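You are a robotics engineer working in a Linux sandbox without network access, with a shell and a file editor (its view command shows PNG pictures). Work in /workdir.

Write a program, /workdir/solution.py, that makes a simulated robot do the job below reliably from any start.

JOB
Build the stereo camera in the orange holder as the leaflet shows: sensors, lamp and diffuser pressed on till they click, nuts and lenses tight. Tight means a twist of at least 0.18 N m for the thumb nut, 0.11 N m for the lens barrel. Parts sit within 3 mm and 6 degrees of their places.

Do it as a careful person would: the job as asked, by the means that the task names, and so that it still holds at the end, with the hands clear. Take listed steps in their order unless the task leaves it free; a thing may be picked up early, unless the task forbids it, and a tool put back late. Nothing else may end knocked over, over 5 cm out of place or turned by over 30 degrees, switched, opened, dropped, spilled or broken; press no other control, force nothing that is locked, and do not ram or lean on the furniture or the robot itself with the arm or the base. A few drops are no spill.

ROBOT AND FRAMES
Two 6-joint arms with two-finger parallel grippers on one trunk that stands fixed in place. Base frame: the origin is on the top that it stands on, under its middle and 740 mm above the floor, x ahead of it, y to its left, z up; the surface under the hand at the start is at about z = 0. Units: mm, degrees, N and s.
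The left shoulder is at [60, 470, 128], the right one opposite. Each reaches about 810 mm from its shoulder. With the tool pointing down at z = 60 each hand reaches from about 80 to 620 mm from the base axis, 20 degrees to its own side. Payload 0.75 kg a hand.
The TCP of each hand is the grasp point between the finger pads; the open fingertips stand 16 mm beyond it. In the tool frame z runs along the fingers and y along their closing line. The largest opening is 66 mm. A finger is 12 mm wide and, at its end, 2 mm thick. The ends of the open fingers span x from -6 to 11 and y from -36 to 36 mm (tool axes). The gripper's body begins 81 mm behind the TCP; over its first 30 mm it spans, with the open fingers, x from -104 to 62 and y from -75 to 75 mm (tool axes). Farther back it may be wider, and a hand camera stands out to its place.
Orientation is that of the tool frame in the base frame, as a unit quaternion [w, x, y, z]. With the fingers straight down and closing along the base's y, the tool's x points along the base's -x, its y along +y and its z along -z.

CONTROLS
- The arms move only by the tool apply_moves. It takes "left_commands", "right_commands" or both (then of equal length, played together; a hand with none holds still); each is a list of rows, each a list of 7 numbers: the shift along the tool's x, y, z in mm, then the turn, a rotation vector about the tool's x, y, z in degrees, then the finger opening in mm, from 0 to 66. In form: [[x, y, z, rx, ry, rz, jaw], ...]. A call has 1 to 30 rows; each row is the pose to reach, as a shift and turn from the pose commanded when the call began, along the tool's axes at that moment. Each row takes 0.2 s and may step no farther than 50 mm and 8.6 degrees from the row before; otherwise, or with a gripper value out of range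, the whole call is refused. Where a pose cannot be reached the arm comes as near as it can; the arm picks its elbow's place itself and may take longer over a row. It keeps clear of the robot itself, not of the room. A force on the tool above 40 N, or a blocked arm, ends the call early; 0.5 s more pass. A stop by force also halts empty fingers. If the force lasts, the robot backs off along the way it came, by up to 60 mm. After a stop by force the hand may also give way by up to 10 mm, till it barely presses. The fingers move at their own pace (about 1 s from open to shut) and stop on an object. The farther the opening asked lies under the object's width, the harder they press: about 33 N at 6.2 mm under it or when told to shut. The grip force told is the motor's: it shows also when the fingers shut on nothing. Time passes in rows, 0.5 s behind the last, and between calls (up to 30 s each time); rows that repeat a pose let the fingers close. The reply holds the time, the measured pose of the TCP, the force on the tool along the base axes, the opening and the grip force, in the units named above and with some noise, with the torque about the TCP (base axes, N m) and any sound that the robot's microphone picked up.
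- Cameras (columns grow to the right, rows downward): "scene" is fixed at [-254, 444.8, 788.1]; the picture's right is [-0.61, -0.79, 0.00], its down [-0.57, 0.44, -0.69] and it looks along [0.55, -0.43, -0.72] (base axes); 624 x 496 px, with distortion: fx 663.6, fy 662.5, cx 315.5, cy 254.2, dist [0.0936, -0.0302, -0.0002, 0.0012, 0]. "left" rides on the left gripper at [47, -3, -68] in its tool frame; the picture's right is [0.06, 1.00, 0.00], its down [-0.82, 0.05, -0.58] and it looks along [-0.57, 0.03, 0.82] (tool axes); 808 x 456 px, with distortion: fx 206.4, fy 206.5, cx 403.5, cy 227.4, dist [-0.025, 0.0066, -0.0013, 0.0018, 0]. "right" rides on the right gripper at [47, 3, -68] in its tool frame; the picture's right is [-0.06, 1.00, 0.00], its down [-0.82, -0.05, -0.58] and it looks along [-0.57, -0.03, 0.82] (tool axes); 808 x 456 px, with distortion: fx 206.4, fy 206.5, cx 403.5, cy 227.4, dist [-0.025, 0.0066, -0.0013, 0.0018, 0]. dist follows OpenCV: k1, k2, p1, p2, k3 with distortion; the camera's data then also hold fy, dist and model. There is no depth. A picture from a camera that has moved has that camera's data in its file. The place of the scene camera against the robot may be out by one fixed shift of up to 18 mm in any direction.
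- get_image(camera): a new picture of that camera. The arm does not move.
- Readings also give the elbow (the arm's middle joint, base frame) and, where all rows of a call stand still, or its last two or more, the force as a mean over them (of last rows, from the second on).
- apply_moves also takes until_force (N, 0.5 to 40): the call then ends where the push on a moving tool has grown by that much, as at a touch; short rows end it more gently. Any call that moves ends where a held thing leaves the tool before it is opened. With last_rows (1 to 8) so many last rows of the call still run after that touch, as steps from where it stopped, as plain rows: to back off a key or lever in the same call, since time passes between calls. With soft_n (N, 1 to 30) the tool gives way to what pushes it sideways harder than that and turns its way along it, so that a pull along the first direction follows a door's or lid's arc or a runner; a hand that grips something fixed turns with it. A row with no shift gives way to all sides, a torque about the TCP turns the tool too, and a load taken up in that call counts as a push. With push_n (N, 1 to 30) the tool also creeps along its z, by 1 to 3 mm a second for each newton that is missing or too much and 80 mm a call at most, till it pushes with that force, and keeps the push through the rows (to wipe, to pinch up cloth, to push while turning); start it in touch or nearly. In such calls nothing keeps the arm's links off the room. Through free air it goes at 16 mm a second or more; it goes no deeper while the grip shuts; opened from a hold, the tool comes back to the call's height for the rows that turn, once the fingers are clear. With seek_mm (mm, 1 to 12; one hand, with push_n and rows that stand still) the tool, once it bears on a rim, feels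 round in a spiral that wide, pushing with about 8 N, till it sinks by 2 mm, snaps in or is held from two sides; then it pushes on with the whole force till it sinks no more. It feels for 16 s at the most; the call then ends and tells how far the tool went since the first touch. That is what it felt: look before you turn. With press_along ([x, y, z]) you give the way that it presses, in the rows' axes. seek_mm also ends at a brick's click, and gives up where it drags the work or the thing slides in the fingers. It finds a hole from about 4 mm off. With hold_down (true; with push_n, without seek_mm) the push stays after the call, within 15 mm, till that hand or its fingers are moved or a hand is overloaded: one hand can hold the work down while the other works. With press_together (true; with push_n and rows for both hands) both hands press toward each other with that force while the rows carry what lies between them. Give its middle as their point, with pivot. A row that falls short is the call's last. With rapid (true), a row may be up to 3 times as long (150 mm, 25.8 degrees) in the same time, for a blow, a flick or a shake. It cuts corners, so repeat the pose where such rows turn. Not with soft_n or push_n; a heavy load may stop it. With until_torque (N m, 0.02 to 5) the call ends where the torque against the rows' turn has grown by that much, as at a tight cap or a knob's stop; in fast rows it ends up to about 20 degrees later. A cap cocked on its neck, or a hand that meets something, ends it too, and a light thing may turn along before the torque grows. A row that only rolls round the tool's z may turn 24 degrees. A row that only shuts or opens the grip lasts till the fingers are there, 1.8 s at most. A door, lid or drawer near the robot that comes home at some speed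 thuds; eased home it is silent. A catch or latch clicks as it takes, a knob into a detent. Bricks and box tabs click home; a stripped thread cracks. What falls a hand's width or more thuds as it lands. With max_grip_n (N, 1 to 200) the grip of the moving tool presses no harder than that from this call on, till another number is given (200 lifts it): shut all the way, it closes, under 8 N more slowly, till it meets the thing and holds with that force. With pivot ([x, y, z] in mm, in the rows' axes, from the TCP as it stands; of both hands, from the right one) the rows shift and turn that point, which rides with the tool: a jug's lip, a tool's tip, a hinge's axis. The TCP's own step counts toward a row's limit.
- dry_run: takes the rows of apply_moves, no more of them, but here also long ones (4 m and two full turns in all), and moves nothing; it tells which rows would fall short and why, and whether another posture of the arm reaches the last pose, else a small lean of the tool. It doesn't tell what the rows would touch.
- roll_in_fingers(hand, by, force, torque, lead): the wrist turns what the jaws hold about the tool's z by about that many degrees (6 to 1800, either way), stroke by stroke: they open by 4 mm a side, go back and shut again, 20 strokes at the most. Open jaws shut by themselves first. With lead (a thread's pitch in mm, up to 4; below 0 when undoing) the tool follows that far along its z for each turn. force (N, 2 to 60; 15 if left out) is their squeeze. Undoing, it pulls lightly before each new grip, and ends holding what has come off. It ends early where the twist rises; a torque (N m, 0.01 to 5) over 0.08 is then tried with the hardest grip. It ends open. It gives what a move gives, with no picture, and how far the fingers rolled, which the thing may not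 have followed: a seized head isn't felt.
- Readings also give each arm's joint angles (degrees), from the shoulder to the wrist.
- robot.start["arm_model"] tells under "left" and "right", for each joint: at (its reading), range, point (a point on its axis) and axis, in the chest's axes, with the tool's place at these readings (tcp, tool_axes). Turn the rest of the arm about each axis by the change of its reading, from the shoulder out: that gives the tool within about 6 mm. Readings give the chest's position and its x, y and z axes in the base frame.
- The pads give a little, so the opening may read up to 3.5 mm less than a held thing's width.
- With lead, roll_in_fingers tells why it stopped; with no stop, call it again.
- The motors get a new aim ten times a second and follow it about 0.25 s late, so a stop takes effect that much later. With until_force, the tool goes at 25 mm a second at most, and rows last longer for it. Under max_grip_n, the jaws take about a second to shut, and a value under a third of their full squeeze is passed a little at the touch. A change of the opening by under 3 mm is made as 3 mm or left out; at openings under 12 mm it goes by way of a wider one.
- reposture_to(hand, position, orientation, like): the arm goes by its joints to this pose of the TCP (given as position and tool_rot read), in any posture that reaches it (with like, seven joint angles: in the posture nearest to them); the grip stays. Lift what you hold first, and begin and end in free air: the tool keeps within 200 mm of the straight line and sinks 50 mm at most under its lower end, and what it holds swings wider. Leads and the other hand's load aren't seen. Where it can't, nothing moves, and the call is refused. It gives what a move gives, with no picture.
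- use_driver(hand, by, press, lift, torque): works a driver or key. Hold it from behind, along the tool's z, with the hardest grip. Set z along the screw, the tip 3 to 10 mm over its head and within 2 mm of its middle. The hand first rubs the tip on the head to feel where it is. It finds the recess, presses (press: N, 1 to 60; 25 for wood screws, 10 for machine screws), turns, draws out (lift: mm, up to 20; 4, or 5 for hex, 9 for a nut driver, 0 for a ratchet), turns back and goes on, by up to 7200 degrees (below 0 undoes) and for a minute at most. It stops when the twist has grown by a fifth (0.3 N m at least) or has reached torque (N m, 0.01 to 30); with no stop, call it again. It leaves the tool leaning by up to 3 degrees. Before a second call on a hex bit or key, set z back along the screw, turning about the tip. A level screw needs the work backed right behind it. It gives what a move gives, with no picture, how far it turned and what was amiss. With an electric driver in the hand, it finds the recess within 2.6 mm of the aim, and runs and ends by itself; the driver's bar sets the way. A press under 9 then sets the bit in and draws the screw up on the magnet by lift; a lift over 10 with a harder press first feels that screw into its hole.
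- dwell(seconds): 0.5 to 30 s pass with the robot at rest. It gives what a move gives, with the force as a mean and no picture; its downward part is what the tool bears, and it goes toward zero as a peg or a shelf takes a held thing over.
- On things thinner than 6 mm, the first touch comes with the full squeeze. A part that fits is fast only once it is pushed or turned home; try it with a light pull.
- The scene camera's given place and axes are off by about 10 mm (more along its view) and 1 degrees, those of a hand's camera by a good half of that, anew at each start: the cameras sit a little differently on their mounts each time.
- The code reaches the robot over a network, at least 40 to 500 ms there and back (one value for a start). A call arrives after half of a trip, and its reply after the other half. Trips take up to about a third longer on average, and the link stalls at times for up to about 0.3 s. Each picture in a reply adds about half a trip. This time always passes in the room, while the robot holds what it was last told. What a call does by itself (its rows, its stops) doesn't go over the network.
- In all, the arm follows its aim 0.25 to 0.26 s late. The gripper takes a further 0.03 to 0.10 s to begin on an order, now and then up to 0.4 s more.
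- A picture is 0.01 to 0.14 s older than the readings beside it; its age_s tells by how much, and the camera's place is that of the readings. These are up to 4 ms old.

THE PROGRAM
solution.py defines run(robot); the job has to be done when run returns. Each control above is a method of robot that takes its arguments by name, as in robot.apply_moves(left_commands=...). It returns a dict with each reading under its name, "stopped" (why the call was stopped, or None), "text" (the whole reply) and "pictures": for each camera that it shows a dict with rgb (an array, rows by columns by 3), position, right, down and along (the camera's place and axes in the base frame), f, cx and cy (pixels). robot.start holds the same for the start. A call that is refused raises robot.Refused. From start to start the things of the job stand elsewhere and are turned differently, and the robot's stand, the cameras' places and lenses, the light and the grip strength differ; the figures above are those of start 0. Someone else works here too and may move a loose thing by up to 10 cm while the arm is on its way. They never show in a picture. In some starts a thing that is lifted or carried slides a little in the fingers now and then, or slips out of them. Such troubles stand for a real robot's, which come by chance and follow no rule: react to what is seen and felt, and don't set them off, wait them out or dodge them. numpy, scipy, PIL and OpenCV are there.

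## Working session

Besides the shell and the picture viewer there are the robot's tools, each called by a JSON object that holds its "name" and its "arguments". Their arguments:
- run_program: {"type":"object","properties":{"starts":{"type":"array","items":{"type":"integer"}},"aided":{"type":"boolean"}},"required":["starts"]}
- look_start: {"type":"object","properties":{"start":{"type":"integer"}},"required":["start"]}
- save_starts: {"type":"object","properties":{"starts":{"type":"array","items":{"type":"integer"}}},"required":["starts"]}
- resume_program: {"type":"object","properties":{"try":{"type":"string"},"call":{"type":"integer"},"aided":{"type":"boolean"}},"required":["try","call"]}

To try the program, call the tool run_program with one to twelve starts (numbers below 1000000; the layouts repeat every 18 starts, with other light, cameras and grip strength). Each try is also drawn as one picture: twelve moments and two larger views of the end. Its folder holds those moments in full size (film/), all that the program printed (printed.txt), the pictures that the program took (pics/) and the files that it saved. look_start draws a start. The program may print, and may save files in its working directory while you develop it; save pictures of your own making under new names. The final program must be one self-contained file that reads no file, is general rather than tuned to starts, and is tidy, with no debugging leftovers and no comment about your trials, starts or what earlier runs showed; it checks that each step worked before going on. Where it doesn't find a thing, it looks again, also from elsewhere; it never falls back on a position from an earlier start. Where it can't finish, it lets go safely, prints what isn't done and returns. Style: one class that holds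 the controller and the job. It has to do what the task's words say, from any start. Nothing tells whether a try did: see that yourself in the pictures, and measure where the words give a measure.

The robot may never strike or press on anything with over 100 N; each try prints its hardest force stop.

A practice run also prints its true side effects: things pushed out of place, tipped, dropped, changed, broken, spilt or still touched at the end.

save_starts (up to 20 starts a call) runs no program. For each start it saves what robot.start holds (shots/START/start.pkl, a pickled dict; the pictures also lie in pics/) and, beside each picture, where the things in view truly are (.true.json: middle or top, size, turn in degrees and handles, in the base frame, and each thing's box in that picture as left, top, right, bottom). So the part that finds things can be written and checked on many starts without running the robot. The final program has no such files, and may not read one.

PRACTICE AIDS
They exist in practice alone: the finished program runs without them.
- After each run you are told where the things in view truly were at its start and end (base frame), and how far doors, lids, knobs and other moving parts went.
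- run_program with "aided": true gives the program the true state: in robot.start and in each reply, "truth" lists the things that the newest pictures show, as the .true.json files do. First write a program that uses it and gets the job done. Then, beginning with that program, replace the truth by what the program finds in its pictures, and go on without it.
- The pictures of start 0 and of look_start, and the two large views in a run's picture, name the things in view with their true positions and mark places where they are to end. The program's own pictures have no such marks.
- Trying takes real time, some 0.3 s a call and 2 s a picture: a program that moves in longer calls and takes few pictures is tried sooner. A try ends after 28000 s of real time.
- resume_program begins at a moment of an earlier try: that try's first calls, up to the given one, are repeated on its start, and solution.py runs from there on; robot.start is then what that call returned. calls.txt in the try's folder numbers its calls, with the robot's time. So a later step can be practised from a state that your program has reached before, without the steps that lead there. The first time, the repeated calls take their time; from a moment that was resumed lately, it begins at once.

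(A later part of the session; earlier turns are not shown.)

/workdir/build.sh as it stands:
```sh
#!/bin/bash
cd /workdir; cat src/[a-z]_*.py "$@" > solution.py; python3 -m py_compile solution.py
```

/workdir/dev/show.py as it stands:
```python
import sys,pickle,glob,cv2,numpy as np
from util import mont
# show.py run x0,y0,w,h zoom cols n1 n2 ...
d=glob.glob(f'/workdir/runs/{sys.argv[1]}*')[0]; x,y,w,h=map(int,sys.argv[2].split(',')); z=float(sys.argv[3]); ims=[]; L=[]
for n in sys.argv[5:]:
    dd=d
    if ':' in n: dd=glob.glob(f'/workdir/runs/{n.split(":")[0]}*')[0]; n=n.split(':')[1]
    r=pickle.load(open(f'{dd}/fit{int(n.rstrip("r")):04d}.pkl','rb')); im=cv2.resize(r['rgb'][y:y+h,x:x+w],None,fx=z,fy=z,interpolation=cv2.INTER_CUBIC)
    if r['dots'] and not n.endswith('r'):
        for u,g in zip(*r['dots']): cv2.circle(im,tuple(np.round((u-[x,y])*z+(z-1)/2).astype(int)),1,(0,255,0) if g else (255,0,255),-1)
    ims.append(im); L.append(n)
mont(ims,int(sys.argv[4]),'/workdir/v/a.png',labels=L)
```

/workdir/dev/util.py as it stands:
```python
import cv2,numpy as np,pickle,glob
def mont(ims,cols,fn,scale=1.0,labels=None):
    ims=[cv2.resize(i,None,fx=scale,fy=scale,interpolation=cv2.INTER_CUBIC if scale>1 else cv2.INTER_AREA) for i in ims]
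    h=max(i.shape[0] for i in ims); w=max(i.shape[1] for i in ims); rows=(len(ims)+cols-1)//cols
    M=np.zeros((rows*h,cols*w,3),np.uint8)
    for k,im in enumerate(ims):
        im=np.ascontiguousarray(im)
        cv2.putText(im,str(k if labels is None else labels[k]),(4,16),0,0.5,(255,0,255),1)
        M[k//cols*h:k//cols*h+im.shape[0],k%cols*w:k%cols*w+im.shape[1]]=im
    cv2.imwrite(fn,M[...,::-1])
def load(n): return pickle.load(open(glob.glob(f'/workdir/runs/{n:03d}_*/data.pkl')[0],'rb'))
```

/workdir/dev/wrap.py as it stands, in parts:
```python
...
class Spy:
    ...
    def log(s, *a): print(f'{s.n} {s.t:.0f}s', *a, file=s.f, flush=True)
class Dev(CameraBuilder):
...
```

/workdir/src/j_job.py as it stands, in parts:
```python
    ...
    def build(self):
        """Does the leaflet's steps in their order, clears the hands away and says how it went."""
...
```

{"name": "run_program", "arguments": {"starts": [0,1,2,3], "aided": true}}

```text
start 0: the program crashed; ended at 68 s after 28 calls; force stops 0; side effects: wc housing is still touched; picture: runs/023_start0/film.png
truly, at the start (base frame, mm): camera housing middle [132.0, 188.0, 24.0], turned -130.0 degrees; camera board middle [311.0, 212.0, 8.0], turned -56.0 degrees; camera cover middle [376.0, -246.0, 15.0], turned -85.0 degrees; image sensor middle [412.0, 130.0, 7.0], turned 37.0 degrees; thumb nut middle [227.0, -75.0, 6.0], turned -1.0 degrees; lens barrel middle [178.0, -365.0, 14.0], turned 51.0 degrees; image sensor middle [462.0, 266.0, 7.0], turned 33.0 degrees; thumb nut middle [227.0, -468.0, 6.0], turned -120.0 degrees; lens barrel middle [415.0, -78.0, 14.0], turned -175.0 degrees; fill lamp middle [462.0, -1.0, 11.0], turned 164.0 degrees; lamp diffuser middle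 [206.0, -128.0, 8.0], turned -179.0 degrees; camera leaflet middle [589.0, -20.0, 133.0], turned -90.0 degrees
truly, at the end (base frame, mm): camera housing middle [339.0, -22.0, 66.0], turned -90.0 degrees; camera board middle [311.0, 212.0, 8.0], turned -56.0 degrees; camera cover middle [376.0, -246.0, 15.0], turned -85.0 degrees; image sensor middle [412.0, 130.0, 7.0], turned 37.0 degrees; thumb nut middle [227.0, -75.0, 6.0], turned -1.0 degrees; lens barrel middle [178.0, -365.0, 14.0], turned 51.0 degrees; image sensor middle [462.0, 266.0, 7.0], turned 33.0 degrees; thumb nut middle [227.0, -468.0, 6.0], turned -120.0 degrees; lens barrel middle [415.0, -78.0, 14.0], turned -175.0 degrees; fill lamp middle [462.0, -1.0, 11.0], turned 164.0 degrees; lamp diffuser middle [206.0, -128.0, 8.0], turned -179.0 degrees; camera leaflet middle [589.0, -20.0, 133.0], turned -90.0 degrees
Traceback (most recent call last):
  File "solution.py", line 1514, in run
    Dev(robot).build()
    ~~~~~~~~~~~~~~~~^^
  File "solution.py", line 1428, in build
    while left and self.carry_out(*left[0]):
                   ~~~~~~~~~~~~~~^^^^^^^^^^
  File "solution.py", line 1485, in carry_out
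    s.task = [(t, p) for t in STEPS for p in t.places].index((step, place)); s.mark(f'task {s.task} {step.kind.name}'); return CameraBuilder.carry_out(s, step, place)
                                                                                                                               ~~~~~~~~~~~~~~~~~~~~~~~^^^^^^^^^^^^^^^^
  File "solution.py", line 1411, in carry_out
    elif self.fetch(arm, part) and self.install(arm, part, step, carrier, spot):
                                   ~~~~~~~~~~~~^^^^^^^^^^^^^^^^^^^^^^^^^^^^^^^^
  File "solution.py", line 1502, in f
    r = getattr(CameraBuilder, name)(s, *a, **k); arm = a[0] if a and hasattr(a[0], 'hand') else None; ex = []
  File "solution.py", line 1389, in install
    if not self.check_hold(arm, part) or not self.lower(job):
                                             ~~~~~~~~~~^^^^^
  File "solution.py", line 1483, in lower
    s.job = job; s.mark('high ' + job.part.kind.name); r = CameraBuilder.lower(s, job); s.trace(f'lowered {r}'); s.truth(job.part.kind.name); return r
                 ~~~~~~^^^^^^^^^^^^^^^^^^^^^^^^^^^^^^
  File "solution.py", line 1468, in mark
    Pk(open(f'{s.robot.n}.pkl', 'wb')).dump({k: v for k, v in s.__dict__.items() if k not in ('robot', 'log', 'records')}); s.log('MARK', name)
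    ~~~~~~~~~~~~~~~~~~~~~~~~~~~~~~~~~~~~~~~^^^^^^^^^^^^^^^^^^^^^^^^^^^^^^^^^^^^^^^^^^^^^^^^^^^^^^^^^^^^^^^^^^^^^^^^^^^^^^^
_pickle.PicklingError: Can't pickle <class '<run_path>.Job'>: import of module '<run_path>' failed

start 1: the program crashed; ended at 57 s after 27 calls; force stops 0; side effects: wc housing is still touched; picture: runs/023_start1/film.png
truly, at the start (base frame, mm): camera housing middle [47.0, 264.0, 24.0], turned -12.0 degrees; camera board middle [339.0, 405.0, 8.0], turned -62.0 degrees; camera cover middle [477.0, -189.0, 15.0], turned 112.0 degrees; image sensor middle [510.0, 521.0, 7.0], turned 117.0 degrees; thumb nut middle [275.0, 280.0, 6.0], turned 168.0 degrees; lens barrel middle [259.0, -265.0, 14.0], turned -164.0 degrees; image sensor middle [277.0, 192.0, 7.0], turned -141.0 degrees; thumb nut middle [247.0, 87.0, 6.0], turned -35.0 degrees; lens barrel middle [155.0, 132.0, 14.0], turned -11.0 degrees; fill lamp middle [237.0, -108.0, 11.0], turned -178.0 degrees; lamp diffuser middle [229.0, -26.0, 8.0], turned 26.0 degrees; camera leaflet middle [534.0, 234.0, 133.0], turned -94.0 degrees
truly, at the end (base frame, mm): camera housing middle [341.0, 130.0, 62.0], turned -90.0 degrees; camera board middle [339.0, 405.0, 8.0], turned -62.0 degrees; camera cover middle [477.0, -189.0, 15.0], turned 112.0 degrees; image sensor middle [510.0, 521.0, 7.0], turned 117.0 degrees; thumb nut middle [275.0, 280.0, 6.0], turned 168.0 degrees; lens barrel middle [259.0, -265.0, 14.0], turned -164.0 degrees; image sensor middle [277.0, 192.0, 7.0], turned -141.0 degrees; thumb nut middle [247.0, 87.0, 6.0], turned -35.0 degrees; lens barrel middle [155.0, 132.0, 14.0], turned -11.0 degrees; fill lamp middle [237.0,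 -108.0, 11.0], turned -178.0 degrees; lamp diffuser middle [229.0, -26.0, 8.0], turned 26.0 degrees; camera leaflet middle [534.0, 234.0, 133.0], turned -94.0 degrees
Traceback (most recent call last):
  File "solution.py", line 1514, in run
    Dev(robot).build()
    ~~~~~~~~~~~~~~~~^^
  File "solution.py", line 1428, in build
    while left and self.carry_out(*left[0]):
                   ~~~~~~~~~~~~~~^^^^^^^^^^
  File "solution.py", line 1485, in carry_out
    s.task = [(t, p) for t in STEPS for p in t.places].index((step, place)); s.mark(f'task {s.task} {step.kind.name}'); return CameraBuilder.carry_out(s, step, place)
                                                                                                                               ~~~~~~~~~~~~~~~~~~~~~~~^^^^^^^^^^^^^^^^
  File "solution.py", line 1411, in carry_out
    elif self.fetch(arm, part) and self.install(arm, part, step, carrier, spot):
                                   ~~~~~~~~~~~~^^^^^^^^^^^^^^^^^^^^^^^^^^^^^^^^
  File "solution.py", line 1502, in f
    r = getattr(CameraBuilder, name)(s, *a, **k); arm = a[0] if a and hasattr(a[0], 'hand') else None; ex = []
  File "solution.py", line 1389, in install
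    if not self.check_hold(arm, part) or not self.lower(job):
                                             ~~~~~~~~~~^^^^^
  File "solution.py", line 1483, in lower
    s.job = job; s.mark('high ' + job.part.kind.name); r = CameraBuilder.lower(s, job); s.trace(f'lowered {r}'); s.truth(job.part.kind.name); return r
                 ~~~~~~^^^^^^^^^^^^^^^^^^^^^^^^^^^^^^
  File "solution.py", line 1468, in mark
    Pk(open(f'{s.robot.n}.pkl', 'wb')).dump({k: v for k, v in s.__dict__.items() if k not in ('robot', 'log', 'records')}); s.log('MARK', name)
    ~~~~~~~~~~~~~~~~~~~~~~~~~~~~~~~~~~~~~~~^^^^^^^^^^^^^^^^^^^^^^^^^^^^^^^^^^^^^^^^^^^^^^^^^^^^^^^^^^^^^^^^^^^^^^^^^^^^^^^
_pickle.PicklingError: Can't pickle <class '<run_path>.Job'>: import of module '<run_path>' failed

start 2: the program crashed; ended at 55 s after 25 calls; force stops 0; side effects: wc housing is still touched; picture: runs/023_start2/film.png
truly, at the start (base frame, mm): camera housing middle [101.0, 276.0, 24.0], turned -92.0 degrees; camera board middle [448.0, 355.0, 8.0], turned 4.0 degrees; camera cover middle [403.0, -389.0, 15.0], turned 142.0 degrees; image sensor middle [259.0, 91.0, 7.0], turned -145.0 degrees; thumb nut middle [130.0, -203.0, 6.0], turned 159.0 degrees; lens barrel middle [172.0, -97.0, 14.0], turned -87.0 degrees; image sensor middle [374.0, 163.0, 7.0], turned 77.0 degrees; thumb nut middle [165.0, -152.0, 6.0], turned -119.0 degrees; lens barrel middle [251.0, 12.0, 14.0], turned 91.0 degrees; fill lamp middle [378.0, -214.0, 11.0], turned -160.0 degrees; lamp diffuser middle [268.0, -323.0, 8.0], turned -180.0 degrees; camera leaflet middle [571.0, -40.0, 133.0], turned -90.0 degrees
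truly, at the end (base frame, mm): camera housing middle [341.0, -20.0, 66.0], turned -90.0 degrees; camera board middle [448.0, 355.0, 8.0], turned 4.0 degrees; camera cover middle [403.0, -389.0, 15.0], turned 142.0 degrees; image sensor middle [259.0, 91.0, 7.0], turned -145.0 degrees; thumb nut middle [130.0, -203.0, 6.0], turned 159.0 degrees; lens barrel middle [172.0, -97.0, 14.0], turned -87.0 degrees; image sensor middle [374.0, 163.0, 7.0], turned 77.0 degrees; thumb nut middle [165.0, -152.0, 6.0], turned -119.0 degrees; lens barrel middle [251.0, 12.0, 14.0], turned 91.0 degrees; fill lamp middle [378.0, -214.0, 11.0], turned -160.0 degrees; lamp diffuser middle [268.0, -323.0, 8.0], turned -180.0 degrees; camera leaflet middle [571.0, -40.0, 133.0], turned -90.0 degrees
Traceback (most recent call last):
  File "solution.py", line 1514, in run
    Dev(robot).build()
    ~~~~~~~~~~~~~~~~^^
  File "solution.py", line 1428, in build
    while left and self.carry_out(*left[0]):
                   ~~~~~~~~~~~~~~^^^^^^^^^^
  File "solution.py", line 1485, in carry_out
    s.task = [(t, p) for t in STEPS for p in t.places].index((step, place)); s.mark(f'task {s.task} {step.kind.name}'); return CameraBuilder.carry_out(s, step, place)
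                                                                                                                               ~~~~~~~~~~~~~~~~~~~~~~~^^^^^^^^^^^^^^^^
  File "solution.py", line 1411, in carry_out
    elif self.fetch(arm, part) and self.install(arm, part, step, carrier, spot):
                                   ~~~~~~~~~~~~^^^^^^^^^^^^^^^^^^^^^^^^^^^^^^^^
  File "solution.py", line 1502, in f
    r = getattr(CameraBuilder, name)(s, *a, **k); arm = a[0] if a and hasattr(a[0], 'hand') else None; ex = []
  File "solution.py", line 1389, in install
    if not self.check_hold(arm, part) or not self.lower(job):
                                             ~~~~~~~~~~^^^^^
  File "solution.py", line 1483, in lower
    s.job = job; s.mark('high ' + job.part.kind.name); r = CameraBuilder.lower(s, job); s.trace(f'lowered {r}'); s.truth(job.part.kind.name); return r
                 ~~~~~~^^^^^^^^^^^^^^^^^^^^^^^^^^^^^^
  File "solution.py", line 1468, in mark
    Pk(open(f'{s.robot.n}.pkl', 'wb')).dump({k: v for k, v in s.__dict__.items() if k not in ('robot', 'log', 'records')}); s.log('MARK', name)
    ~~~~~~~~~~~~~~~~~~~~~~~~~~~~~~~~~~~~~~~^^^^^^^^^^^^^^^^^^^^^^^^^^^^^^^^^^^^^^^^^^^^^^^^^^^^^^^^^^^^^^^^^^^^^^^^^^^^^^^
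_pickle.PicklingError: Can't pickle <class '<run_path>.Job'>: import of module '<run_path>' failed

start 3: the program crashed; ended at 105 s after 46 calls; force stops 0; side effects: wc housing is still touched; picture: runs/023_start3/film.png
truly, at the start (base frame, mm): camera housing middle [200.0, 130.0, 24.0], turned 120.0 degrees; camera board middle [407.0, 347.0, 8.0], turned 76.0 degrees; camera cover middle [568.0, -343.0, 15.0], turned 161.0 degrees; image sensor middle [309.0, -12.0, 7.0], turned -111.0 degrees; thumb nut middle [195.0, -48.0, 6.0], turned 89.0 degrees; lens barrel middle [390.0, -172.0, 14.0], turned 3.0 degrees; image sensor middle [557.0, 274.0, 7.0], turned -71.0 degrees; thumb nut middle [332.0, -137.0, 6.0], turned -129.0 degrees; lens barrel middle [155.0, -314.0, 14.0], turned -89.0 degrees; fill lamp middle [315.0, -404.0, 11.0], turned 146.0 degrees; lamp diffuser middle [361.0, -287.0, 8.0], turned 33.0 degrees; camera leaflet middle [639.0, -20.0, 133.0], turned -90.0 degrees
truly, at the end (base frame, mm): camera housing middle [389.0, -19.0, 65.0], turned -90.0 degrees; camera board middle [407.0, 347.0, 8.0], turned 76.0 degrees; camera cover middle [568.0, -343.0, 15.0], turned 161.0 degrees; image sensor middle [309.0, -12.0, 7.0], turned -111.0 degrees; thumb nut middle [195.0, -48.0, 6.0], turned 89.0 degrees; lens barrel middle [390.0, -172.0, 14.0], turned 3.0 degrees; image sensor middle [557.0, 274.0, 7.0], turned -71.0 degrees; thumb nut middle [332.0, -137.0, 6.0], turned -129.0 degrees; lens barrel middle [155.0, -314.0, 14.0], turned -89.0 degrees; camera leaflet middle [639.0, -20.0, 133.0], turned -90.0 degrees
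Traceback (most recent call last):
  File "solution.py", line 1514, in run
    Dev(robot).build()
    ~~~~~~~~~~~~~~~~^^
  File "solution.py", line 1428, in build
    while left and self.carry_out(*left[0]):
                   ~~~~~~~~~~~~~~^^^^^^^^^^
  File "solution.py", line 1485, in carry_out
    s.task = [(t, p) for t in STEPS for p in t.places].index((step, place)); s.mark(f'task {s.task} {step.kind.name}'); return CameraBuilder.carry_out(s, step, place)
                                                                                                                               ~~~~~~~~~~~~~~~~~~~~~~~^^^^^^^^^^^^^^^^
  File "solution.py", line 1411, in carry_out
    elif self.fetch(arm, part) and self.install(arm, part, step, carrier, spot):
                                   ~~~~~~~~~~~~^^^^^^^^^^^^^^^^^^^^^^^^^^^^^^^^
  File "solution.py", line 1502, in f
    r = getattr(CameraBuilder, name)(s, *a, **k); arm = a[0] if a and hasattr(a[0], 'hand') else None; ex = []
  File "solution.py", line 1389, in install
    if not self.check_hold(arm, part) or not self.lower(job):
                                             ~~~~~~~~~~^^^^^
  File "solution.py", line 1483, in lower
    s.job = job; s.mark('high ' + job.part.kind.name); r = CameraBuilder.lower(s, job); s.trace(f'lowered {r}'); s.truth(job.part.kind.name); return r
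                 ~~~~~~^^^^^^^^^^^^^^^^^^^^^^^^^^^^^^
  File "solution.py", line 1468, in mark
    Pk(open(f'{s.robot.n}.pkl', 'wb')).dump({k: v for k, v in s.__dict__.items() if k not in ('robot', 'log', 'records')}); s.log('MARK', name)
    ~~~~~~~~~~~~~~~~~~~~~~~~~~~~~~~~~~~~~~~^^^^^^^^^^^^^^^^^^^^^^^^^^^^^^^^^^^^^^^^^^^^^^^^^^^^^^^^^^^^^^^^^^^^^^^^^^^^^^^
_pickle.PicklingError: Can't pickle <class '<run_path>.Job'>: import of module '<run_path>' failed
```

```bash
cd /workdir; sed -i "s/if k not in ('robot', 'log', 'records')/if k not in ('robot', 'log', 'records', 'job')/" dev/wrap.py
cat > dev/full.py <<'E'
def run(robot):
    import traceback
    c = Dev(robot)
    try: c.build(); c.log('END')
    except Exception: c.log('CRASH', traceback.format_exc()[-1500:]); print('DEV CRASH')
E
./build.sh dev/wrap.py dev/full.py
```

```text
(no output)
```

{"name": "run_program", "arguments": {"starts": [1,2], "aided": true}}

```text
start 1: the program ran to its end; ended at 1776 s after 966 calls; force stops 0; side effects: none; picture: runs/024_start1/film.png
truly, at the start (base frame, mm): camera housing middle [47.0, 264.0, 24.0], turned -12.0 degrees; camera board middle [339.0, 405.0, 8.0], turned -62.0 degrees; camera cover middle [477.0, -189.0, 15.0], turned 112.0 degrees; image sensor middle [510.0, 521.0, 7.0], turned 117.0 degrees; thumb nut middle [275.0, 280.0, 6.0], turned 168.0 degrees; lens barrel middle [259.0, -265.0, 14.0], turned -164.0 degrees; image sensor middle [277.0, 192.0, 7.0], turned -141.0 degrees; thumb nut middle [247.0, 87.0, 6.0], turned -35.0 degrees; lens barrel middle [155.0, 132.0, 14.0], turned -11.0 degrees; fill lamp middle [237.0, -108.0, 11.0], turned -178.0 degrees; lamp diffuser middle [229.0, -26.0, 8.0], turned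 26.0 degrees; camera leaflet middle [534.0, 234.0, 133.0], turned -94.0 degrees
truly, at the end (base frame, mm): camera housing middle [340.0, 129.0, 32.0], turned -90.0 degrees; camera cover middle [341.0, 129.0, 36.0], turned -90.0 degrees; thumb nut middle [340.0, 211.0, 51.0], turned 143.0 degrees; lens barrel middle [341.0, 93.0, 59.0], turned -147.0 degrees; thumb nut middle [340.0, 47.0, 51.0], turned -46.0 degrees; lens barrel middle [341.0, 165.0, 59.0], turned 12.0 degrees; fill lamp middle [341.0, 128.0, 56.0], turned 143.0 degrees; lamp diffuser middle [173.0, 2.0, 8.0], turned 41.0 degrees; camera leaflet middle [534.0, 234.0, 133.0], turned -94.0 degrees
Not done: diffuser

start 2: the program ran to its end; ended at 1403 s after 839 calls; force stops 0; side effects: none; picture: runs/024_start2/film.png
truly, at the start (base frame, mm): camera housing middle [101.0, 276.0, 24.0], turned -92.0 degrees; camera board middle [448.0, 355.0, 8.0], turned 4.0 degrees; camera cover middle [403.0, -389.0, 15.0], turned 142.0 degrees; image sensor middle [259.0, 91.0, 7.0], turned -145.0 degrees; thumb nut middle [130.0, -203.0, 6.0], turned 159.0 degrees; lens barrel middle [172.0, -97.0, 14.0], turned -87.0 degrees; image sensor middle [374.0, 163.0, 7.0], turned 77.0 degrees; thumb nut middle [165.0, -152.0, 6.0], turned -119.0 degrees; lens barrel middle [251.0, 12.0, 14.0], turned 91.0 degrees; fill lamp middle [378.0, -214.0, 11.0], turned -160.0 degrees; lamp diffuser middle [268.0, -323.0, 8.0], turned -180.0 degrees; camera leaflet middle [571.0, -40.0, 133.0], turned -90.0 degrees
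truly, at the end (base frame, mm): camera housing middle [340.0, -21.0, 32.0], turned -90.0 degrees; camera cover middle [340.0, -20.0, 36.0], turned -90.0 degrees; thumb nut middle [340.0, 61.0, 51.0], turned 159.0 degrees; lens barrel middle [340.0, 16.0, 59.0], turned -92.0 degrees; thumb nut middle [340.0, -103.0, 51.0], turned 166.0 degrees; lens barrel middle [340.0, -56.0, 59.0], turned 132.0 degrees; fill lamp middle [340.0, -20.0, 55.0], turned -108.0 degrees; lamp diffuser middle [340.0, -20.0, 69.0], turned -166.0 degrees
The camera is built.
```

```bash
cd /workdir; cat > dev/brief.sh <<'E'
#!/bin/bash
# brief.sh run : key events of each start
for d in /workdir/runs/$1*; do echo "== $(basename $d) $(tail -1 $d/printed.txt | cut -c1-100) $(tail -1 $d/log.txt | cut -c1-30)"; grep -E -A${A:-0} --no-group-separator "${2:--> False|SLID|\*|CRASH|tighten|bring_near|lowered False}" $d/log.txt | grep -v "snap\|stroke\|twist against" | cut -c1-${W:-170} | head -${N:-30}; done
E
chmod +x dev/brief.sh; dev/brief.sh 024
```

```text
== 024_start1 Not done: diffuser 966 1776s END
== 024_start2 The camera is built. 839 1402s ENDgrep: invalid option -- '>'
Usage: grep [OPTION]... PATTERNS [FILE]...
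Try 'grep --help' for more information.
grep: invalid option -- '>'
Usage: grep [OPTION]... PATTERNS [FILE]...
Try 'grep --help' for more information.
```

```bash
cd /workdir; sed -i 's/--no-group-separator "/--no-group-separator -e "/' dev/brief.sh; N=40 dev/brief.sh 024; grep -h "MARK task" runs/024_start2/log.txt | tr '\n' ';'; grep -c get_image runs/024_start*/calls.txt; ls -l --time-style=full-iso runs/024_start2/*.pkl | grep -v fit | awk '{print $7,$9}' | sed 's/\.[0-9]* runs.*\// /' | sort | tr '\n' ';'
```

```text
== 024_start1 Not done: diffuser 966 1776s END
100 202s bring_near  sensor [180.1   0.1   0.    0.    0.   -0.1] -> None 
137 276s bring_near  cover [165.2 -15.3   0.   -0.   -0.  -90. ] -> None 
169 336s inspect l nut None -> False 
173 342s inspect l nut None -> False 
219 469s    * apply_moves  {'right hand out of reach, approached as far as the arm can': "row 25 (row 25: the arm would meet the robot's body; short by 33.0 mm and 0.0 de
219 469s travel r [-175.  -25.  115.] gap [ -52.8  103.2 -132.2    0.3   -0.1   -0.2] -> False 
221 471s    * apply_moves  {'right hand out of reach, approached as far as the arm can': "row 1 (row 1: the arm would meet the robot's body; short by 22.0 mm and 0.0 degr
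221 471s travel r [-174.  -25.  170.] gap [-52.8 102.9 -77.3   0.4  -0.1   0. ] -> False 
221 471s inspect r nut None -> False 
221 471s bring_near  nut None -> None 
307 684s   SLID True [ 1.  -0.1 -2.5  0.1  1.8 -0. ] w 24.9
408 840s    * apply_moves stopped in row 4 (left hand): the torque grew by the amount asked; the commanded pose is now the measured one {}
418 849s   tighten 0.37 idle 0.02 F[-1.  1.  6.] w24.5 g25.0
437 883s   SLID True [ 0.4 -0.  -2.1 -0.2  1.3  0. ] w 24.3
536 1031s    * apply_moves stopped in row 3 (left hand): the torque grew by the amount asked; the commanded pose is now the measured one {}
547 1042s   tighten 0.19 idle 0.04 F[-3.  2.  0.] w25.1 g24.9
553 1048s    * apply_moves stopped in row 2 (left hand): the torque grew by the amount asked; the commanded pose is now the measured one {}
563 1058s   tighten 0.26 idle 0.04 F[ 3. -8.  6.] w25.1 g25.2
586 1100s   SLID True [ 0.   0.  -1.8 -0.   0.8  0. ] w 26.8
638 1184s    * apply_moves stopped in row 8 (left hand): the torque grew by the amount asked; the commanded pose is now the measured one {}
649 1196s   tighten 0.225 idle 0.015 F[ 4. -4.  7.] w26.2 g24.9
667 1235s bring_near  lens [ 180.9    0.6    0.    -0.    -0.  -134.8] -> None 
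687 1277s   SLID True [ 0.2  0.  -0.9 -0.2  1.   0. ] w 27.0
734 1348s    * apply_moves stopped in row 7 (left hand): the torque grew by the amount asked; the commanded pose is now the measured one {}
744 1358s   tighten 0.165 idle 0.055 F[ 1. -2.  3.] w26.2 g24.5
764 1400s bring_near  lamp [178.1   0.3   0.    0.    0.  164.8] -> None 
786 1447s   SLID True [ 1.3 -0.  -1.8  0.3  0.6 -0. ] w 16.5
793 1461s   SLID True [ 0.3 -0.1  0.4  0.   3.9  0. ] w 16.5
805 1481s   SLID False [ 0.  0.  0.  0. -0. -0.] w 16.9
805 1481s install l diffuser [ -0.2   0.3  20.6   0.1  -0.  120. ] lamp [ 0.3 -0.1 23.2  0.  -0.  45. ] [ 0.  0. 16.] gap [-235.6   28.7  -45.8  -94.3 -153.     0.5] -> F
808 1488s   SLID False [ 0.  0.  0.  0. -0.  0.] w 16.9
822 1512s   SLID False [0. 0. 0. 0. 0. 0.] w 16.9
822 1512s install l diffuser [  -0.3   -0.1   19.1    0.1    0.  -165. ] lamp [ 0.3 -0.1 23.2 -0.  -0.  45. ] [ 0.  0. 16.] gap [-180.1   -0.7  -45.3 -112.3 -140.6    0.3
825 1518s   SLID False [-0.  0. -0.  0. -0.  0.] w 16.9
838 1541s   SLID False [ 0. -0.  0.  0.  0.  0.] w 17.1
838 1541s install l diffuser [  0.   -0.   18.3  -0.    0.  105. ] lamp [ 0.3 -0.1 23.2 -0.  -0.  45.1] [ 0.  0. 16.] gap [-180.7    0.5  -46.2 -116.8 -136.7    0.3] -> F
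841 1547s   SLID False [-0.  0.  0.  0. -0. -0.] w 17.1
854 1570s   SLID False [-0.  0.  0. -0. -0.  0.] w 16.9
854 1570s install l diffuser [   0.8    0.2   18.3    0.2    0.  -165. ] lamp [ 0.2 -0.1 23.2 -0.  -0.  45.1] [ 0.  0. 16.] gap [-181.4    0.8  -45.1 -112.8 -140.1   -0.1
857 1576s   SLID False [-0.  0.  0.  0. -0. -0.] w 16.9
== 024_start2 The camera is built. 839 1402s END
30 66s   SLID True [ 0.6  0.  -1.1  0.3  0.2  0. ] w 53.8
45 91s   SLID True [ 0.9  0.2 -2.1 -0.4  1.  -0.1] w 22.9
103 214s bring_near  sensor [179.7  -0.6   0.    0.    0.   89.9] -> None 
179 364s pick r nut [ 153.8 -158.5   -0.     0.     0.    88.1] -> False F[ 0. -0. -2.] w38.0 g0.0
190 384s   SLID False [ 0.  0.  0.  0.  0. -0.] w 24.8
190 384s install r nut [-0.5 -0.3 18.1 -0.   0.2 30. ] cover [ -0.6   0.4  14.2   0.1   0.  179.5] [82.  0. 23.] gap [-119.6  134.7  -37.6 -156.3   88.5   -0.3] -> False 
193 393s   SLID False [ 0.  0. -0.  0. -0. -0.] w 24.8
211 426s   SLID True [ 0.4  0.1  0.3 -0.   0.5  0. ] w 24.6
219 445s   SLID True [ 1.   0.  -3.2  0.   0.9 -0. ] w 24.4
326 610s    * apply_moves stopped in row 5 (right hand): the torque grew by the amount asked; the commanded pose is now the measured one {}
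335 618s   tighten 0.21 idle 0.03 F[-1. -1.  0.] w24.4 g33.2
344 629s    * apply_moves stopped in row 2 (right hand): the torque grew by the amount asked; the commanded pose is now the measured one {}
354 640s   tighten 0.21 idle 0.03 F[3. 3. 7.] w24.4 g33.1
363 652s    * apply_moves stopped in row 2 (right hand): the torque grew by the amount asked; the commanded pose is now the measured one {}
375 666s   tighten 0.24 idle 0.03 F[-3. -5.  8.] w23.9 g33.0
397 711s bring_near  nut [180.9   0.1   0.    0.    0.   90.2] -> None 
416 751s   SLID True [ 0.3  0.1 -2.8  0.2  0.8 -0. ] w 24.1
522 911s    * apply_moves stopped in row 2 (left hand): the torque grew by the amount asked; the commanded pose is now the measured one {}
534 925s   tighten 0.12 idle 0.05 F[ 3. -4.  4.] w24.1 g32.9
543 936s    * apply_moves stopped in row 2 (left hand): the torque grew by the amount asked; the commanded pose is now the measured one {}
555 951s   tighten 0.13 idle 0.05 F[ 2. -2.  4.] w24.4 g32.8
564 962s    * apply_moves stopped in row 2 (left hand): the torque grew by the amount asked; the commanded pose is now the measured one {}
576 976s   tighten 0.15 idle 0.05 F[-1.  1.  1.] w24.1 g32.8
585 987s    * apply_moves stopped in row 2 (left hand): the torque grew by the amount asked; the commanded pose is now the measured one {}
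596 999s   tighten 0.14 idle 0.05 F[ 3. -4.  4.] w24.1 g33.5
605 1011s    * apply_moves stopped in row 3 (left hand): the torque grew by the amount asked; the commanded pose is now the measured one {}
615 1022s   tighten 0.31 idle 0.05 F[ 5. -6.  6.] w24.4 g33.2
637 1067s   SLID True [ 0.2 -0.  -1.   0.2  0.7 -0. ] w 26.7
691 1153s    * apply_moves stopped in row 8 (right hand): the torque grew by the amount asked; the commanded pose is now the measured one {}
701 1163s   tighten 0.19 idle 0.03 F[5. 6. 5.] w26.9 g32.7
779 1296s    * apply_moves stopped in row 8 (left hand): the torque grew by the amount asked; the commanded pose is now the measured one {}
789 1306s   tighten 0.17 idle 0.03 F[-0.  0.  1.] w26.0 g33.1
812 1351s   SLID True [ 1.8  0.  -0.5 -0.1  8.4 -0. ] w 16.8
14 25s MARK task 0 housing;37 76s MARK task 1 board;86 178s MARK task 2 sensor;126 259s MARK task 3 sensor;151 307s MARK task 4 cover;175 357s MARK task 5 nut;378 671s MARK task 6 nut;618 1026s MARK task 7 lens;704 1168s MARK task 8 lens;792 1310s MARK task 9 lamp;819 1360s MARK task 10 diffuser;runs/024_start1/calls.txt:219
runs/024_start2/calls.txt:162
09:19:53 14.pkl;09:20:17 25.pkl;09:20:39 37.pkl;09:21:03 47.pkl;09:22:38 86.pkl;09:23:34 114.pkl;09:23:59 126.pkl;09:24:27 139.pkl;09:24:57 151.pkl;09:25:31 163.pkl;09:26:03 175.pkl;09:27:31 213.pkl;09:33:15 378.pkl;09:34:38 410.pkl;09:41:56 618.pkl;09:42:22 630.pkl;09:45:16 704.pkl;09:45:44 718.pkl;09:48:43 792.pkl;09:49:20 808.pkl;09:50:02 819.pkl;09:50:29 829.pkl;
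```

```bash
cd /workdir; awk '/MARK task 5/,/MARK task 6/' runs/024_start2/log.txt | grep -v "travel\|fit" | cut -c1-150; awk '/MARK task 10/,0' runs/024_start1/log.txt | cut -c1-170 | head -30
```

```text
175 357s MARK task 5 nut
177 362s inspect r nut [ 153.8 -158.5   -0.     0.     0.    88.1] -> True 
179 364s pick r nut [ 153.8 -158.5   -0.     0.     0.    88.1] -> False F[ 0. -0. -2.] w38.0 g0.0
181 368s inspect r nut [ 201.4 -133.2   -0.     0.    -0.    89.7] -> True 
189 384s pick r nut [-0.5 -0.3 18.1 -0.   0.2 30. ] -> True F[ 0.  0. -1.] w24.8 g32.5
190 384s   SLID False [ 0.  0.  0.  0.  0. -0.] w 24.8
190 384s install r nut [-0.5 -0.3 18.1 -0.   0.2 30. ] cover [ -0.6   0.4  14.2   0.1   0.  179.5] [82.  0. 23.] gap [-119.6  134.7  -37.6 -156.3   88
193 393s   SLID False [ 0.  0. -0.  0. -0. -0.] w 24.8
196 399s bear_down r 4 -> 14.9 F[-1. -0. -1.] w24.8 g33.7
198 404s leave_behind r -> None F[1. 2. 1.] w38.9 g0.0
198 404s put_down r -> None F[1. 2. 1.] w38.9 g0.0
200 406s inspect r nut [179.8   0.1  -0.    0.   -0.   88.2] -> True 
210 426s pick r nut [  0.3  -0.3  21.5  -0.1  -0.2 -45. ] -> True F[ 0.  0. -1.] w24.6 g33.2
211 426s   SLID True [ 0.4  0.1  0.3 -0.   0.5  0. ] w 24.6
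213 432s MARK high nut
217 438s    hover [-0.1 -0.1 13.9 -0.   0.   0.2] F[3. 4. 1.] w24.6 g33.5
218 445s    wiggled [-0.  -1.1  1.6 -0.3 -0.1 -0.1] F[-0.  0. 10.] w24.4 g33.1
219 445s   SLID True [ 1.   0.  -3.2  0.   0.9 -0. ] w 24.4
219 445s    lowered True [ 0.6  0.2  4.7  0.4  0.6 -0.2] F[-0.  0. 10.] w24.4 g33.1
219 445s    truth [130, -203]z0 159 t0 [340, -102]z50 -167 t0
221 448s   stroke 62 True 0.01 h 4.5 tool [-0.3 -0.8 22.5] F[ 0. -2.  7.] w24.6 g33.3
230 462s   stroke 169 True 0.01 h 4.6 tool [ 0.   2.1 19.7] F[ 1.  3. -1.] w24.4 g33.2
237 472s   stroke 168 True 0.04 h 4.3 tool [ 0.5  1.1 23.6] F[1. 3. 2.] w25.0 g33.1
243 480s   stroke 169 True 0.09 h 3.9 tool [ 1.   1.8 22.2] F[5. 8. 6.] w24.1 g32.7
250 490s   stroke 168 True 0.02 h 3.5 tool [ 0.8  2.  23.6] F[2. 6. 3.] w24.6 g32.8
259 506s   stroke 168 True 0.0 h 3.1 tool [ 1.4  3.1 19.5] F[2. 5. 1.] w24.4 g32.9
268 520s   stroke 169 True 0.03 h 2.8 tool [ 1.   1.6 24.1] F[2. 4. 4.] w24.1 g33.1
277 534s   stroke 169 True 0.07 h 2.5 tool [ 1.   1.5 19.1] F[2. 4. 3.] w25.0 g32.9
286 547s   stroke 168 True 0.07 h 2.1 tool [ 1.8  1.9 24.3] F[3. 3. 6.] w24.4 g32.9
295 561s   stroke 168 True 0.06 h 1.9 tool [ 0.3  2.3 18.2] F[2. 4. 1.] w24.4 g33.1
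304 576s   stroke 168 True 0.0 h 1.4 tool [ 1.2  2.  21.1] F[2. 3. 1.] w25.0 g33.1
313 591s   stroke 169 True 0.07 h 0.9 tool [ 1.   2.2 19.2] F[2. 2. 0.] w24.1 g33.4
320 602s   stroke 168 True 0.02 h 0.6 tool [ 0.9  1.6 19.8] F[2. 4. 1.] w24.8 g32.3
326 610s    * apply_moves stopped in row 5 (right hand): the torque grew by the amount asked; the commanded pose is now the measured one {}
326 610s   stroke 81 False -0.13 h 0.5 tool [-0.3  1.2 18.9] F[2. 2. 3.] w24.1 g32.6
335 618s   tighten 0.21 idle 0.03 F[-1. -1.  0.] w24.4 g33.2
335 618s    truth [130, -203]z0 159 t0 [340, -103]z45 175 t0
344 629s    * apply_moves stopped in row 2 (right hand): the torque grew by the amount asked; the commanded pose is now the measured one {}
344 629s   stroke 7 False -0.04 h 0.4 tool [-0.8 -2.6 20.2] F[4. 0. 1.] w23.9 g32.8
354 640s   tighten 0.21 idle 0.03 F[3. 3. 7.] w24.4 g33.1
354 640s    truth [130, -203]z0 159 t0 [339, -102]z45 175 t0
363 652s    * apply_moves stopped in row 2 (right hand): the torque grew by the amount asked; the commanded pose is now the measured one {}
363 652s   stroke 7 False -0.33 h 0.3 tool [-0.9 -1.4 17.9] F[3. 2. 0.] w24.6 g33.2
375 666s   tighten 0.24 idle 0.03 F[-3. -5.  8.] w23.9 g33.0
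375 666s    truth [130, -203]z0 159 t0 [341, -102]z45 166 t0
375 666s screw  -> True 
375 666s    release [-0.1  0.   0.2 -0.2  0.8 -0. ] F[-3. -5.  8.] w23.9 g33.0
378 671s    truth [130, -203]z0 159 t0 [341, -102]z45 166 t0
378 671s install r nut [ 82.1  -0.1  23.2   0.   -0.  165. ] cover [   0.5   -0.1   14.    -0.    -0.  -179.8] [82.  0. 23.] gap [-244.9  114.1  -78.9
378 671s MARK task 6 nut
796 1466s MARK task 10 diffuser
797 1470s travel l [228. -15. 115.] gap [-1.3 -0.8 -0.3 -0.1 -0.1  0. ] -> True 
798 1470s   fit l d [-0.  -0.3  0.1  0.  -0.1 -0.1] hold:1.00 hous:0.91 cove:0.87 nut:1.00 lens:0.33 lens:0.91 lamp:0.51 diff:0.83
798 1470s inspect l diffuser [234.9 -27.8   0.   -0.   -0.  176.7] -> True 
799 1473s travel l [235. -28.  47.] gap [-1.2 -0.6 -0.8  0.1  0.1  0.2] -> True 
800 1473s   fit l d [-0.1 -0.1 -0.2 -0.   0.1 -0. ] hold:0.99 hous:0.56 cove:0.59 nut:0.81 diff:0.92
804 1481s pick l diffuser [ -0.2   0.3  20.6   0.1  -0.  120. ] -> True F[ 2. -6.  1.] w16.9 g25.1
805 1481s   fit l d [ 0.  0.  0.  0. -0. -0.] hold:1.00 hous:0.59 cove:0.53 nut:0.87 diff:0.16
805 1481s   fit l d [-0.  0.  0.  0. -0. -0.] hold:1.00 hous:0.59 cove:0.55 nut:0.90 diff:0.16
805 1481s   SLID False [ 0.  0.  0.  0. -0. -0.] w 16.9
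805 1481s install l diffuser [ -0.2   0.3  20.6   0.1  -0.  120. ] lamp [ 0.3 -0.1 23.2  0.  -0.  45. ] [ 0.  0. 16.] gap [-235.6   28.7  -45.8  -94.3 -153.     0.5] -> F
807 1488s travel l [180.  -0.  56.] gap [-1.4  0.4  1.7 -0.3  0.1 -0.4] -> True 
808 1488s   fit l d [-0.   0.1 -0.1  0.   0.  -0. ] hold:0.96 hous:0.20 cove:0.94 nut:1.00 diff:0.16
808 1488s   fit l d [-0.   0.1 -0.1  0.   0.  -0. ] hold:0.95 hous:0.25 cove:0.97 nut:1.00 diff:0.26
808 1488s   SLID False [ 0.  0.  0.  0. -0.  0.] w 16.9
811 1494s bear_down l 4 -> 18.6 F[-1.  4. -1.] w16.9 g25.4
813 1499s leave_behind l -> None F[-1.  0. -0.] w31.9 g0.0
813 1499s put_down l -> None F[-1.  0. -0.] w31.9 g0.0
814 1501s travel l [176.  15. 115.] gap [-0.5 -1.5 -0.4 -0.1  0.1  0. ] -> True 
815 1501s   fit l d [-0.   0.1 -0.   0.1 -0.   0. ] hold:1.00 hous:0.55 cove:0.84 nut:1.00 lens:0.90 lamp:0.68 diff:0.86
815 1501s inspect l diffuser [179.6   0.5   0.   -0.   -0.   88.9] -> True 
816 1504s travel l [180.   0.  47.] gap [-0.1 -1.   0.9 -0.2  0.   0. ] -> True 
817 1504s   fit l d [-0.1 -0.1 -0.1  0.   0.  -0. ] hold:0.92 hous:0.06 cove:0.72 diff:0.89
821 1512s pick l diffuser [  -0.3   -0.1   19.1    0.1    0.  -165. ] -> True F[ 1. -2. -0.] w16.9 g25.2
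822 1512s   fit l d [-0.  -0.1 -0.  -0.  -0.  -0. ] hold:0.98 hous:0.33 cove:0.80 nut:1.00 diff:0.00
822 1512s   fit l d [-0.  -0.1 -0.  -0.  -0.  -0. ] hold:0.98 hous:0.33 cove:0.80 nut:1.00 diff:0.00
822 1512s   SLID False [0. 0. 0. 0. 0. 0.] w 16.9
822 1512s install l diffuser [  -0.3   -0.1   19.1    0.1    0.  -165. ] lamp [ 0.3 -0.1 23.2 -0.  -0.  45. ] [ 0.  0. 16.] gap [-180.1   -0.7  -45.3 -112.3 -140.6    0.3
824 1518s travel l [180.  -0.  54.] gap [-0.1 -0.6  1.8 -0.3 -0.1 -0.2] -> True 
825 1518s   fit l d [ 0.   0.1  0.   0.1 -0.  -0. ] hold:0.95 hous:0.26 cove:0.94 nut:1.00 diff:0.00
```

```bash
cd /workdir/dev; python3 show.py 024_start1 304,130,200,220 2.2 4 805 822 793 169 024_start2:190 024_start2:219 024_start2:812 024_start2:179 2>&1 | tail -1; ls ../runs/024_start1/fit01[6-9]*.pkl | tr '\n' ' ' | sed 's/..\/runs\/024_start1\///g'; sed -n '/MARK task 5/,/^222 /p' ../runs/024_start1/log.txt | cut -c1-120 | head -40
```

```text
FileNotFoundError: [Errno 2] No such file or directory: '/workdir/runs/024_start1/fit0169.pkl'
fit0162.pkl fit0165.pkl 165 330s MARK task 5 nut
166 334s travel l [282. 294. 115.] gap [-1.1  0.7 -0.   0.1  0.2 -0. ] -> True 
168 336s travel l [282. 294. 170.] gap [-0.6 -0.4 -1.1  0.1  0.1  0. ] -> True 
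169 336s inspect l nut None -> False 
170 340s travel l [254.  99. 115.] gap [ 0.3 -0.4 -0.9 -0.  -0.1 -0.2] -> True 
172 342s travel l [254.  99. 170.] gap [-1.5 -0.2 -3.   0.1  0.4 -0.1] -> True 
173 342s inspect l nut None -> False 
174 347s travel l [440. 300. 230.] gap [ 0.6 -0.2 -4.8  0.4  0.4 -0.1] -> True 
176 351s travel l [230. 400. 190.] gap [-1.4 -1.4  0.4  0.1  0.3 -0.1] -> True 
177 354s travel r [ 440. -300.  230.] gap [ 2.3 -0.5 -0.1  0.  -0.1 -0.1] -> True 
179 357s travel r [ 230. -400.  190.] gap [-0.3 -0.6 -0.2 -0.1  0.4 -0. ] -> True 
180 361s travel l [250. 230. 250.] gap [-0.4  0.5 -0.4  0.1 -0.1 -0.2] -> True 
182 365s travel l [230. 400. 190.] gap [-1.4 -0.5  0.5 -0.   0.3 -0. ] -> True 
183 368s travel r [ 250. -230.  250.] gap [ 0.8 -0.1  1.3  0.2 -0.4  0.1] -> True 
185 372s travel r [ 230. -400.  190.] gap [ 0.2  0.1 -0.5  0.   0.5 -0.3] -> True 
186 378s travel l [ 50. 240. 250.] gap [ 0.4 -0.7 -0.5 -0.1 -0.2  0. ] -> True 
188 384s travel l [230. 400. 190.] gap [-1.3  0.1  0.1 -0.2  0.1  0. ] -> True 
189 390s travel r [  50. -240.  250.] gap [ 1.5 -0.2  0.7  0.5 -0.2  0.1] -> True 
191 396s travel r [ 230. -400.  190.] gap [-0.   0.3 -0.1  0.2  0.5 -0.3] -> True 
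192 400s travel l [470. 440. 210.] gap [-0.2  1.  -1.6  0.3 -0.1 -0. ] -> True 
194 404s travel l [230. 400. 190.] gap [-1.1  0.2 -0.5 -0.1  0.1  0.2] -> True 
195 407s travel r [ 470. -440.  210.] gap [ 0.7 -0.3  0.9 -0.1 -0.1  0.2] -> True 
197 410s travel r [ 230. -400.  190.] gap [-1.1  0.8  0.5  0.3  0.3 -0.1] -> True 
198 413s travel l [270. 450. 210.] gap [-0.4  0.4 -0.5 -0.1  0.   0.1] -> True 
200 416s travel l [230. 400. 190.] gap [-0.8  0.9  0.1  0.1 -0.   0.1] -> True 
201 419s travel r [ 270. -450.  210.] gap [ 0.3  0.2  1.4 -0.  -0.4  0. ] -> True 
203 422s travel r [ 230. -400.  190.] gap [ 0.2  0.3  0.1 -0.1  0.3 -0.2] -> True 
204 426s travel l [300.  90. 210.] gap [-1.  -0.2 -0.3 -0.   0.1  0. ] -> True 
206 430s travel l [230. 400. 190.] gap [-1.2  0.1  0.6  0.   0.1  0.1] -> True 
207 434s travel r [300. -90. 210.] gap [ 1.3  0.4 -0.2  0.2  0.1 -0. ] -> True 
209 438s travel r [ 230. -400.  190.] gap [-0.1  0.2 -0.  -0.1  0.3  0.2] -> True 
210 442s travel l [170. 120. 210.] gap [-0.4  0.2 -0.7 -0.   0.   0.1] -> True 
212 446s travel l [230. 400. 190.] gap [-0.9  0.1 -0.2 -0.   0.1 -0.3] -> True 
213 450s travel r [ 170. -120.  210.] gap [ 1.4  1.7  0.5  0.3  0.  -0.3] -> True 
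215 454s travel r [ 230. -400.  190.] gap [ 1.3 -1.1 -0.  -0.1  0.4 -0.1] -> True 
216 458s travel l [ 20. 290. 210.] gap [-0.4 -0.7 -1.6  0.4  0.  -0.2] -> True 
218 463s travel l [230. 400. 190.] gap [-1.1  1.3  2.9 -0.3 -0.6  0.2] -> True 
219 469s    * apply_moves  {'right hand out of reach, approached as far as the arm can': "row 25 (row 25: the arm would 
219 469s travel r [-175.  -25.  115.] gap [ -52.8  103.2 -132.2    0.3   -0.1   -0.2] -> False 
221 471s    * apply_moves  {'right hand out of reach, approached as far as the arm can': "row 1 (row 1: the arm would me
```

View /workdir/v/a.png

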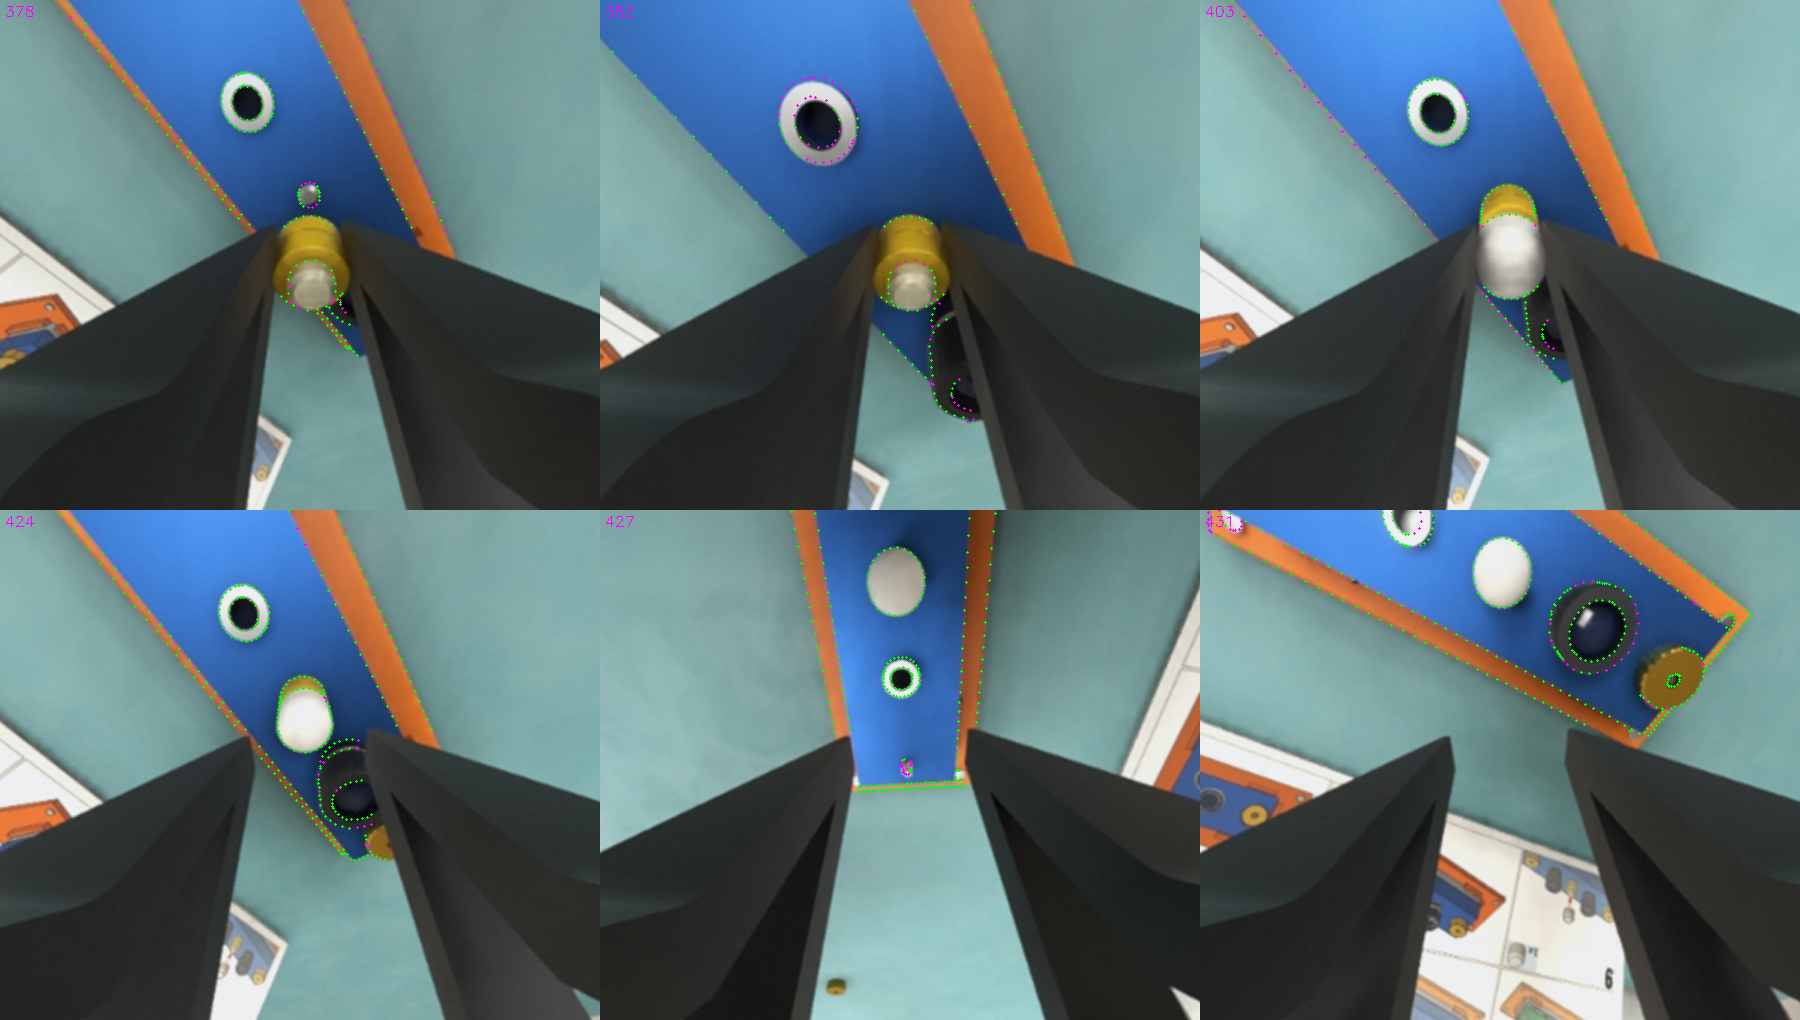

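```bash
cd /workdir/dev; rm ../v/a.png; python3 show.py 024_start1 334,140,140,180 2.5 5 805 822 793 024_start2:190 024_start2:812 2>&1 | tail -1; sed -n '/^221 /,/^300 /p' ../runs/024_start1/log.txt | grep -v travel | cut -c1-120 | head -20; ls ../runs/024_start1/pics | sed -n '48,54p'
```

```text
221 471s    * apply_moves  {'right hand out of reach, approached as far as the arm can': "row 1 (row 1: the arm would me
221 471s inspect r nut None -> False 
221 471s bring_near  nut None -> None 
293 658s   fit l d [-0.3 -0.  -0.1  0.1  0.1 -0.1] hold:0.99 hous:0.61 cove:0.57 nut:0.88
293 658s inspect l nut [281.6 279.4  -0.   -0.   -0.  178.9] -> True 
295 661s   fit l d [-0.1  0.  -0.1  0.   0.   0. ] hold:0.76 hous:0.29 cove:0.79 nut:0.96
300 670s pick l nut [ -0.7   0.2  19.6   0.2  -0.  165. ] -> True F[ 1. -0. -1.] w25.1 g25.0
076_left.png
080_left.json
080_left.png
084_left.json
084_left.png
086_left.json
086_left.png
```

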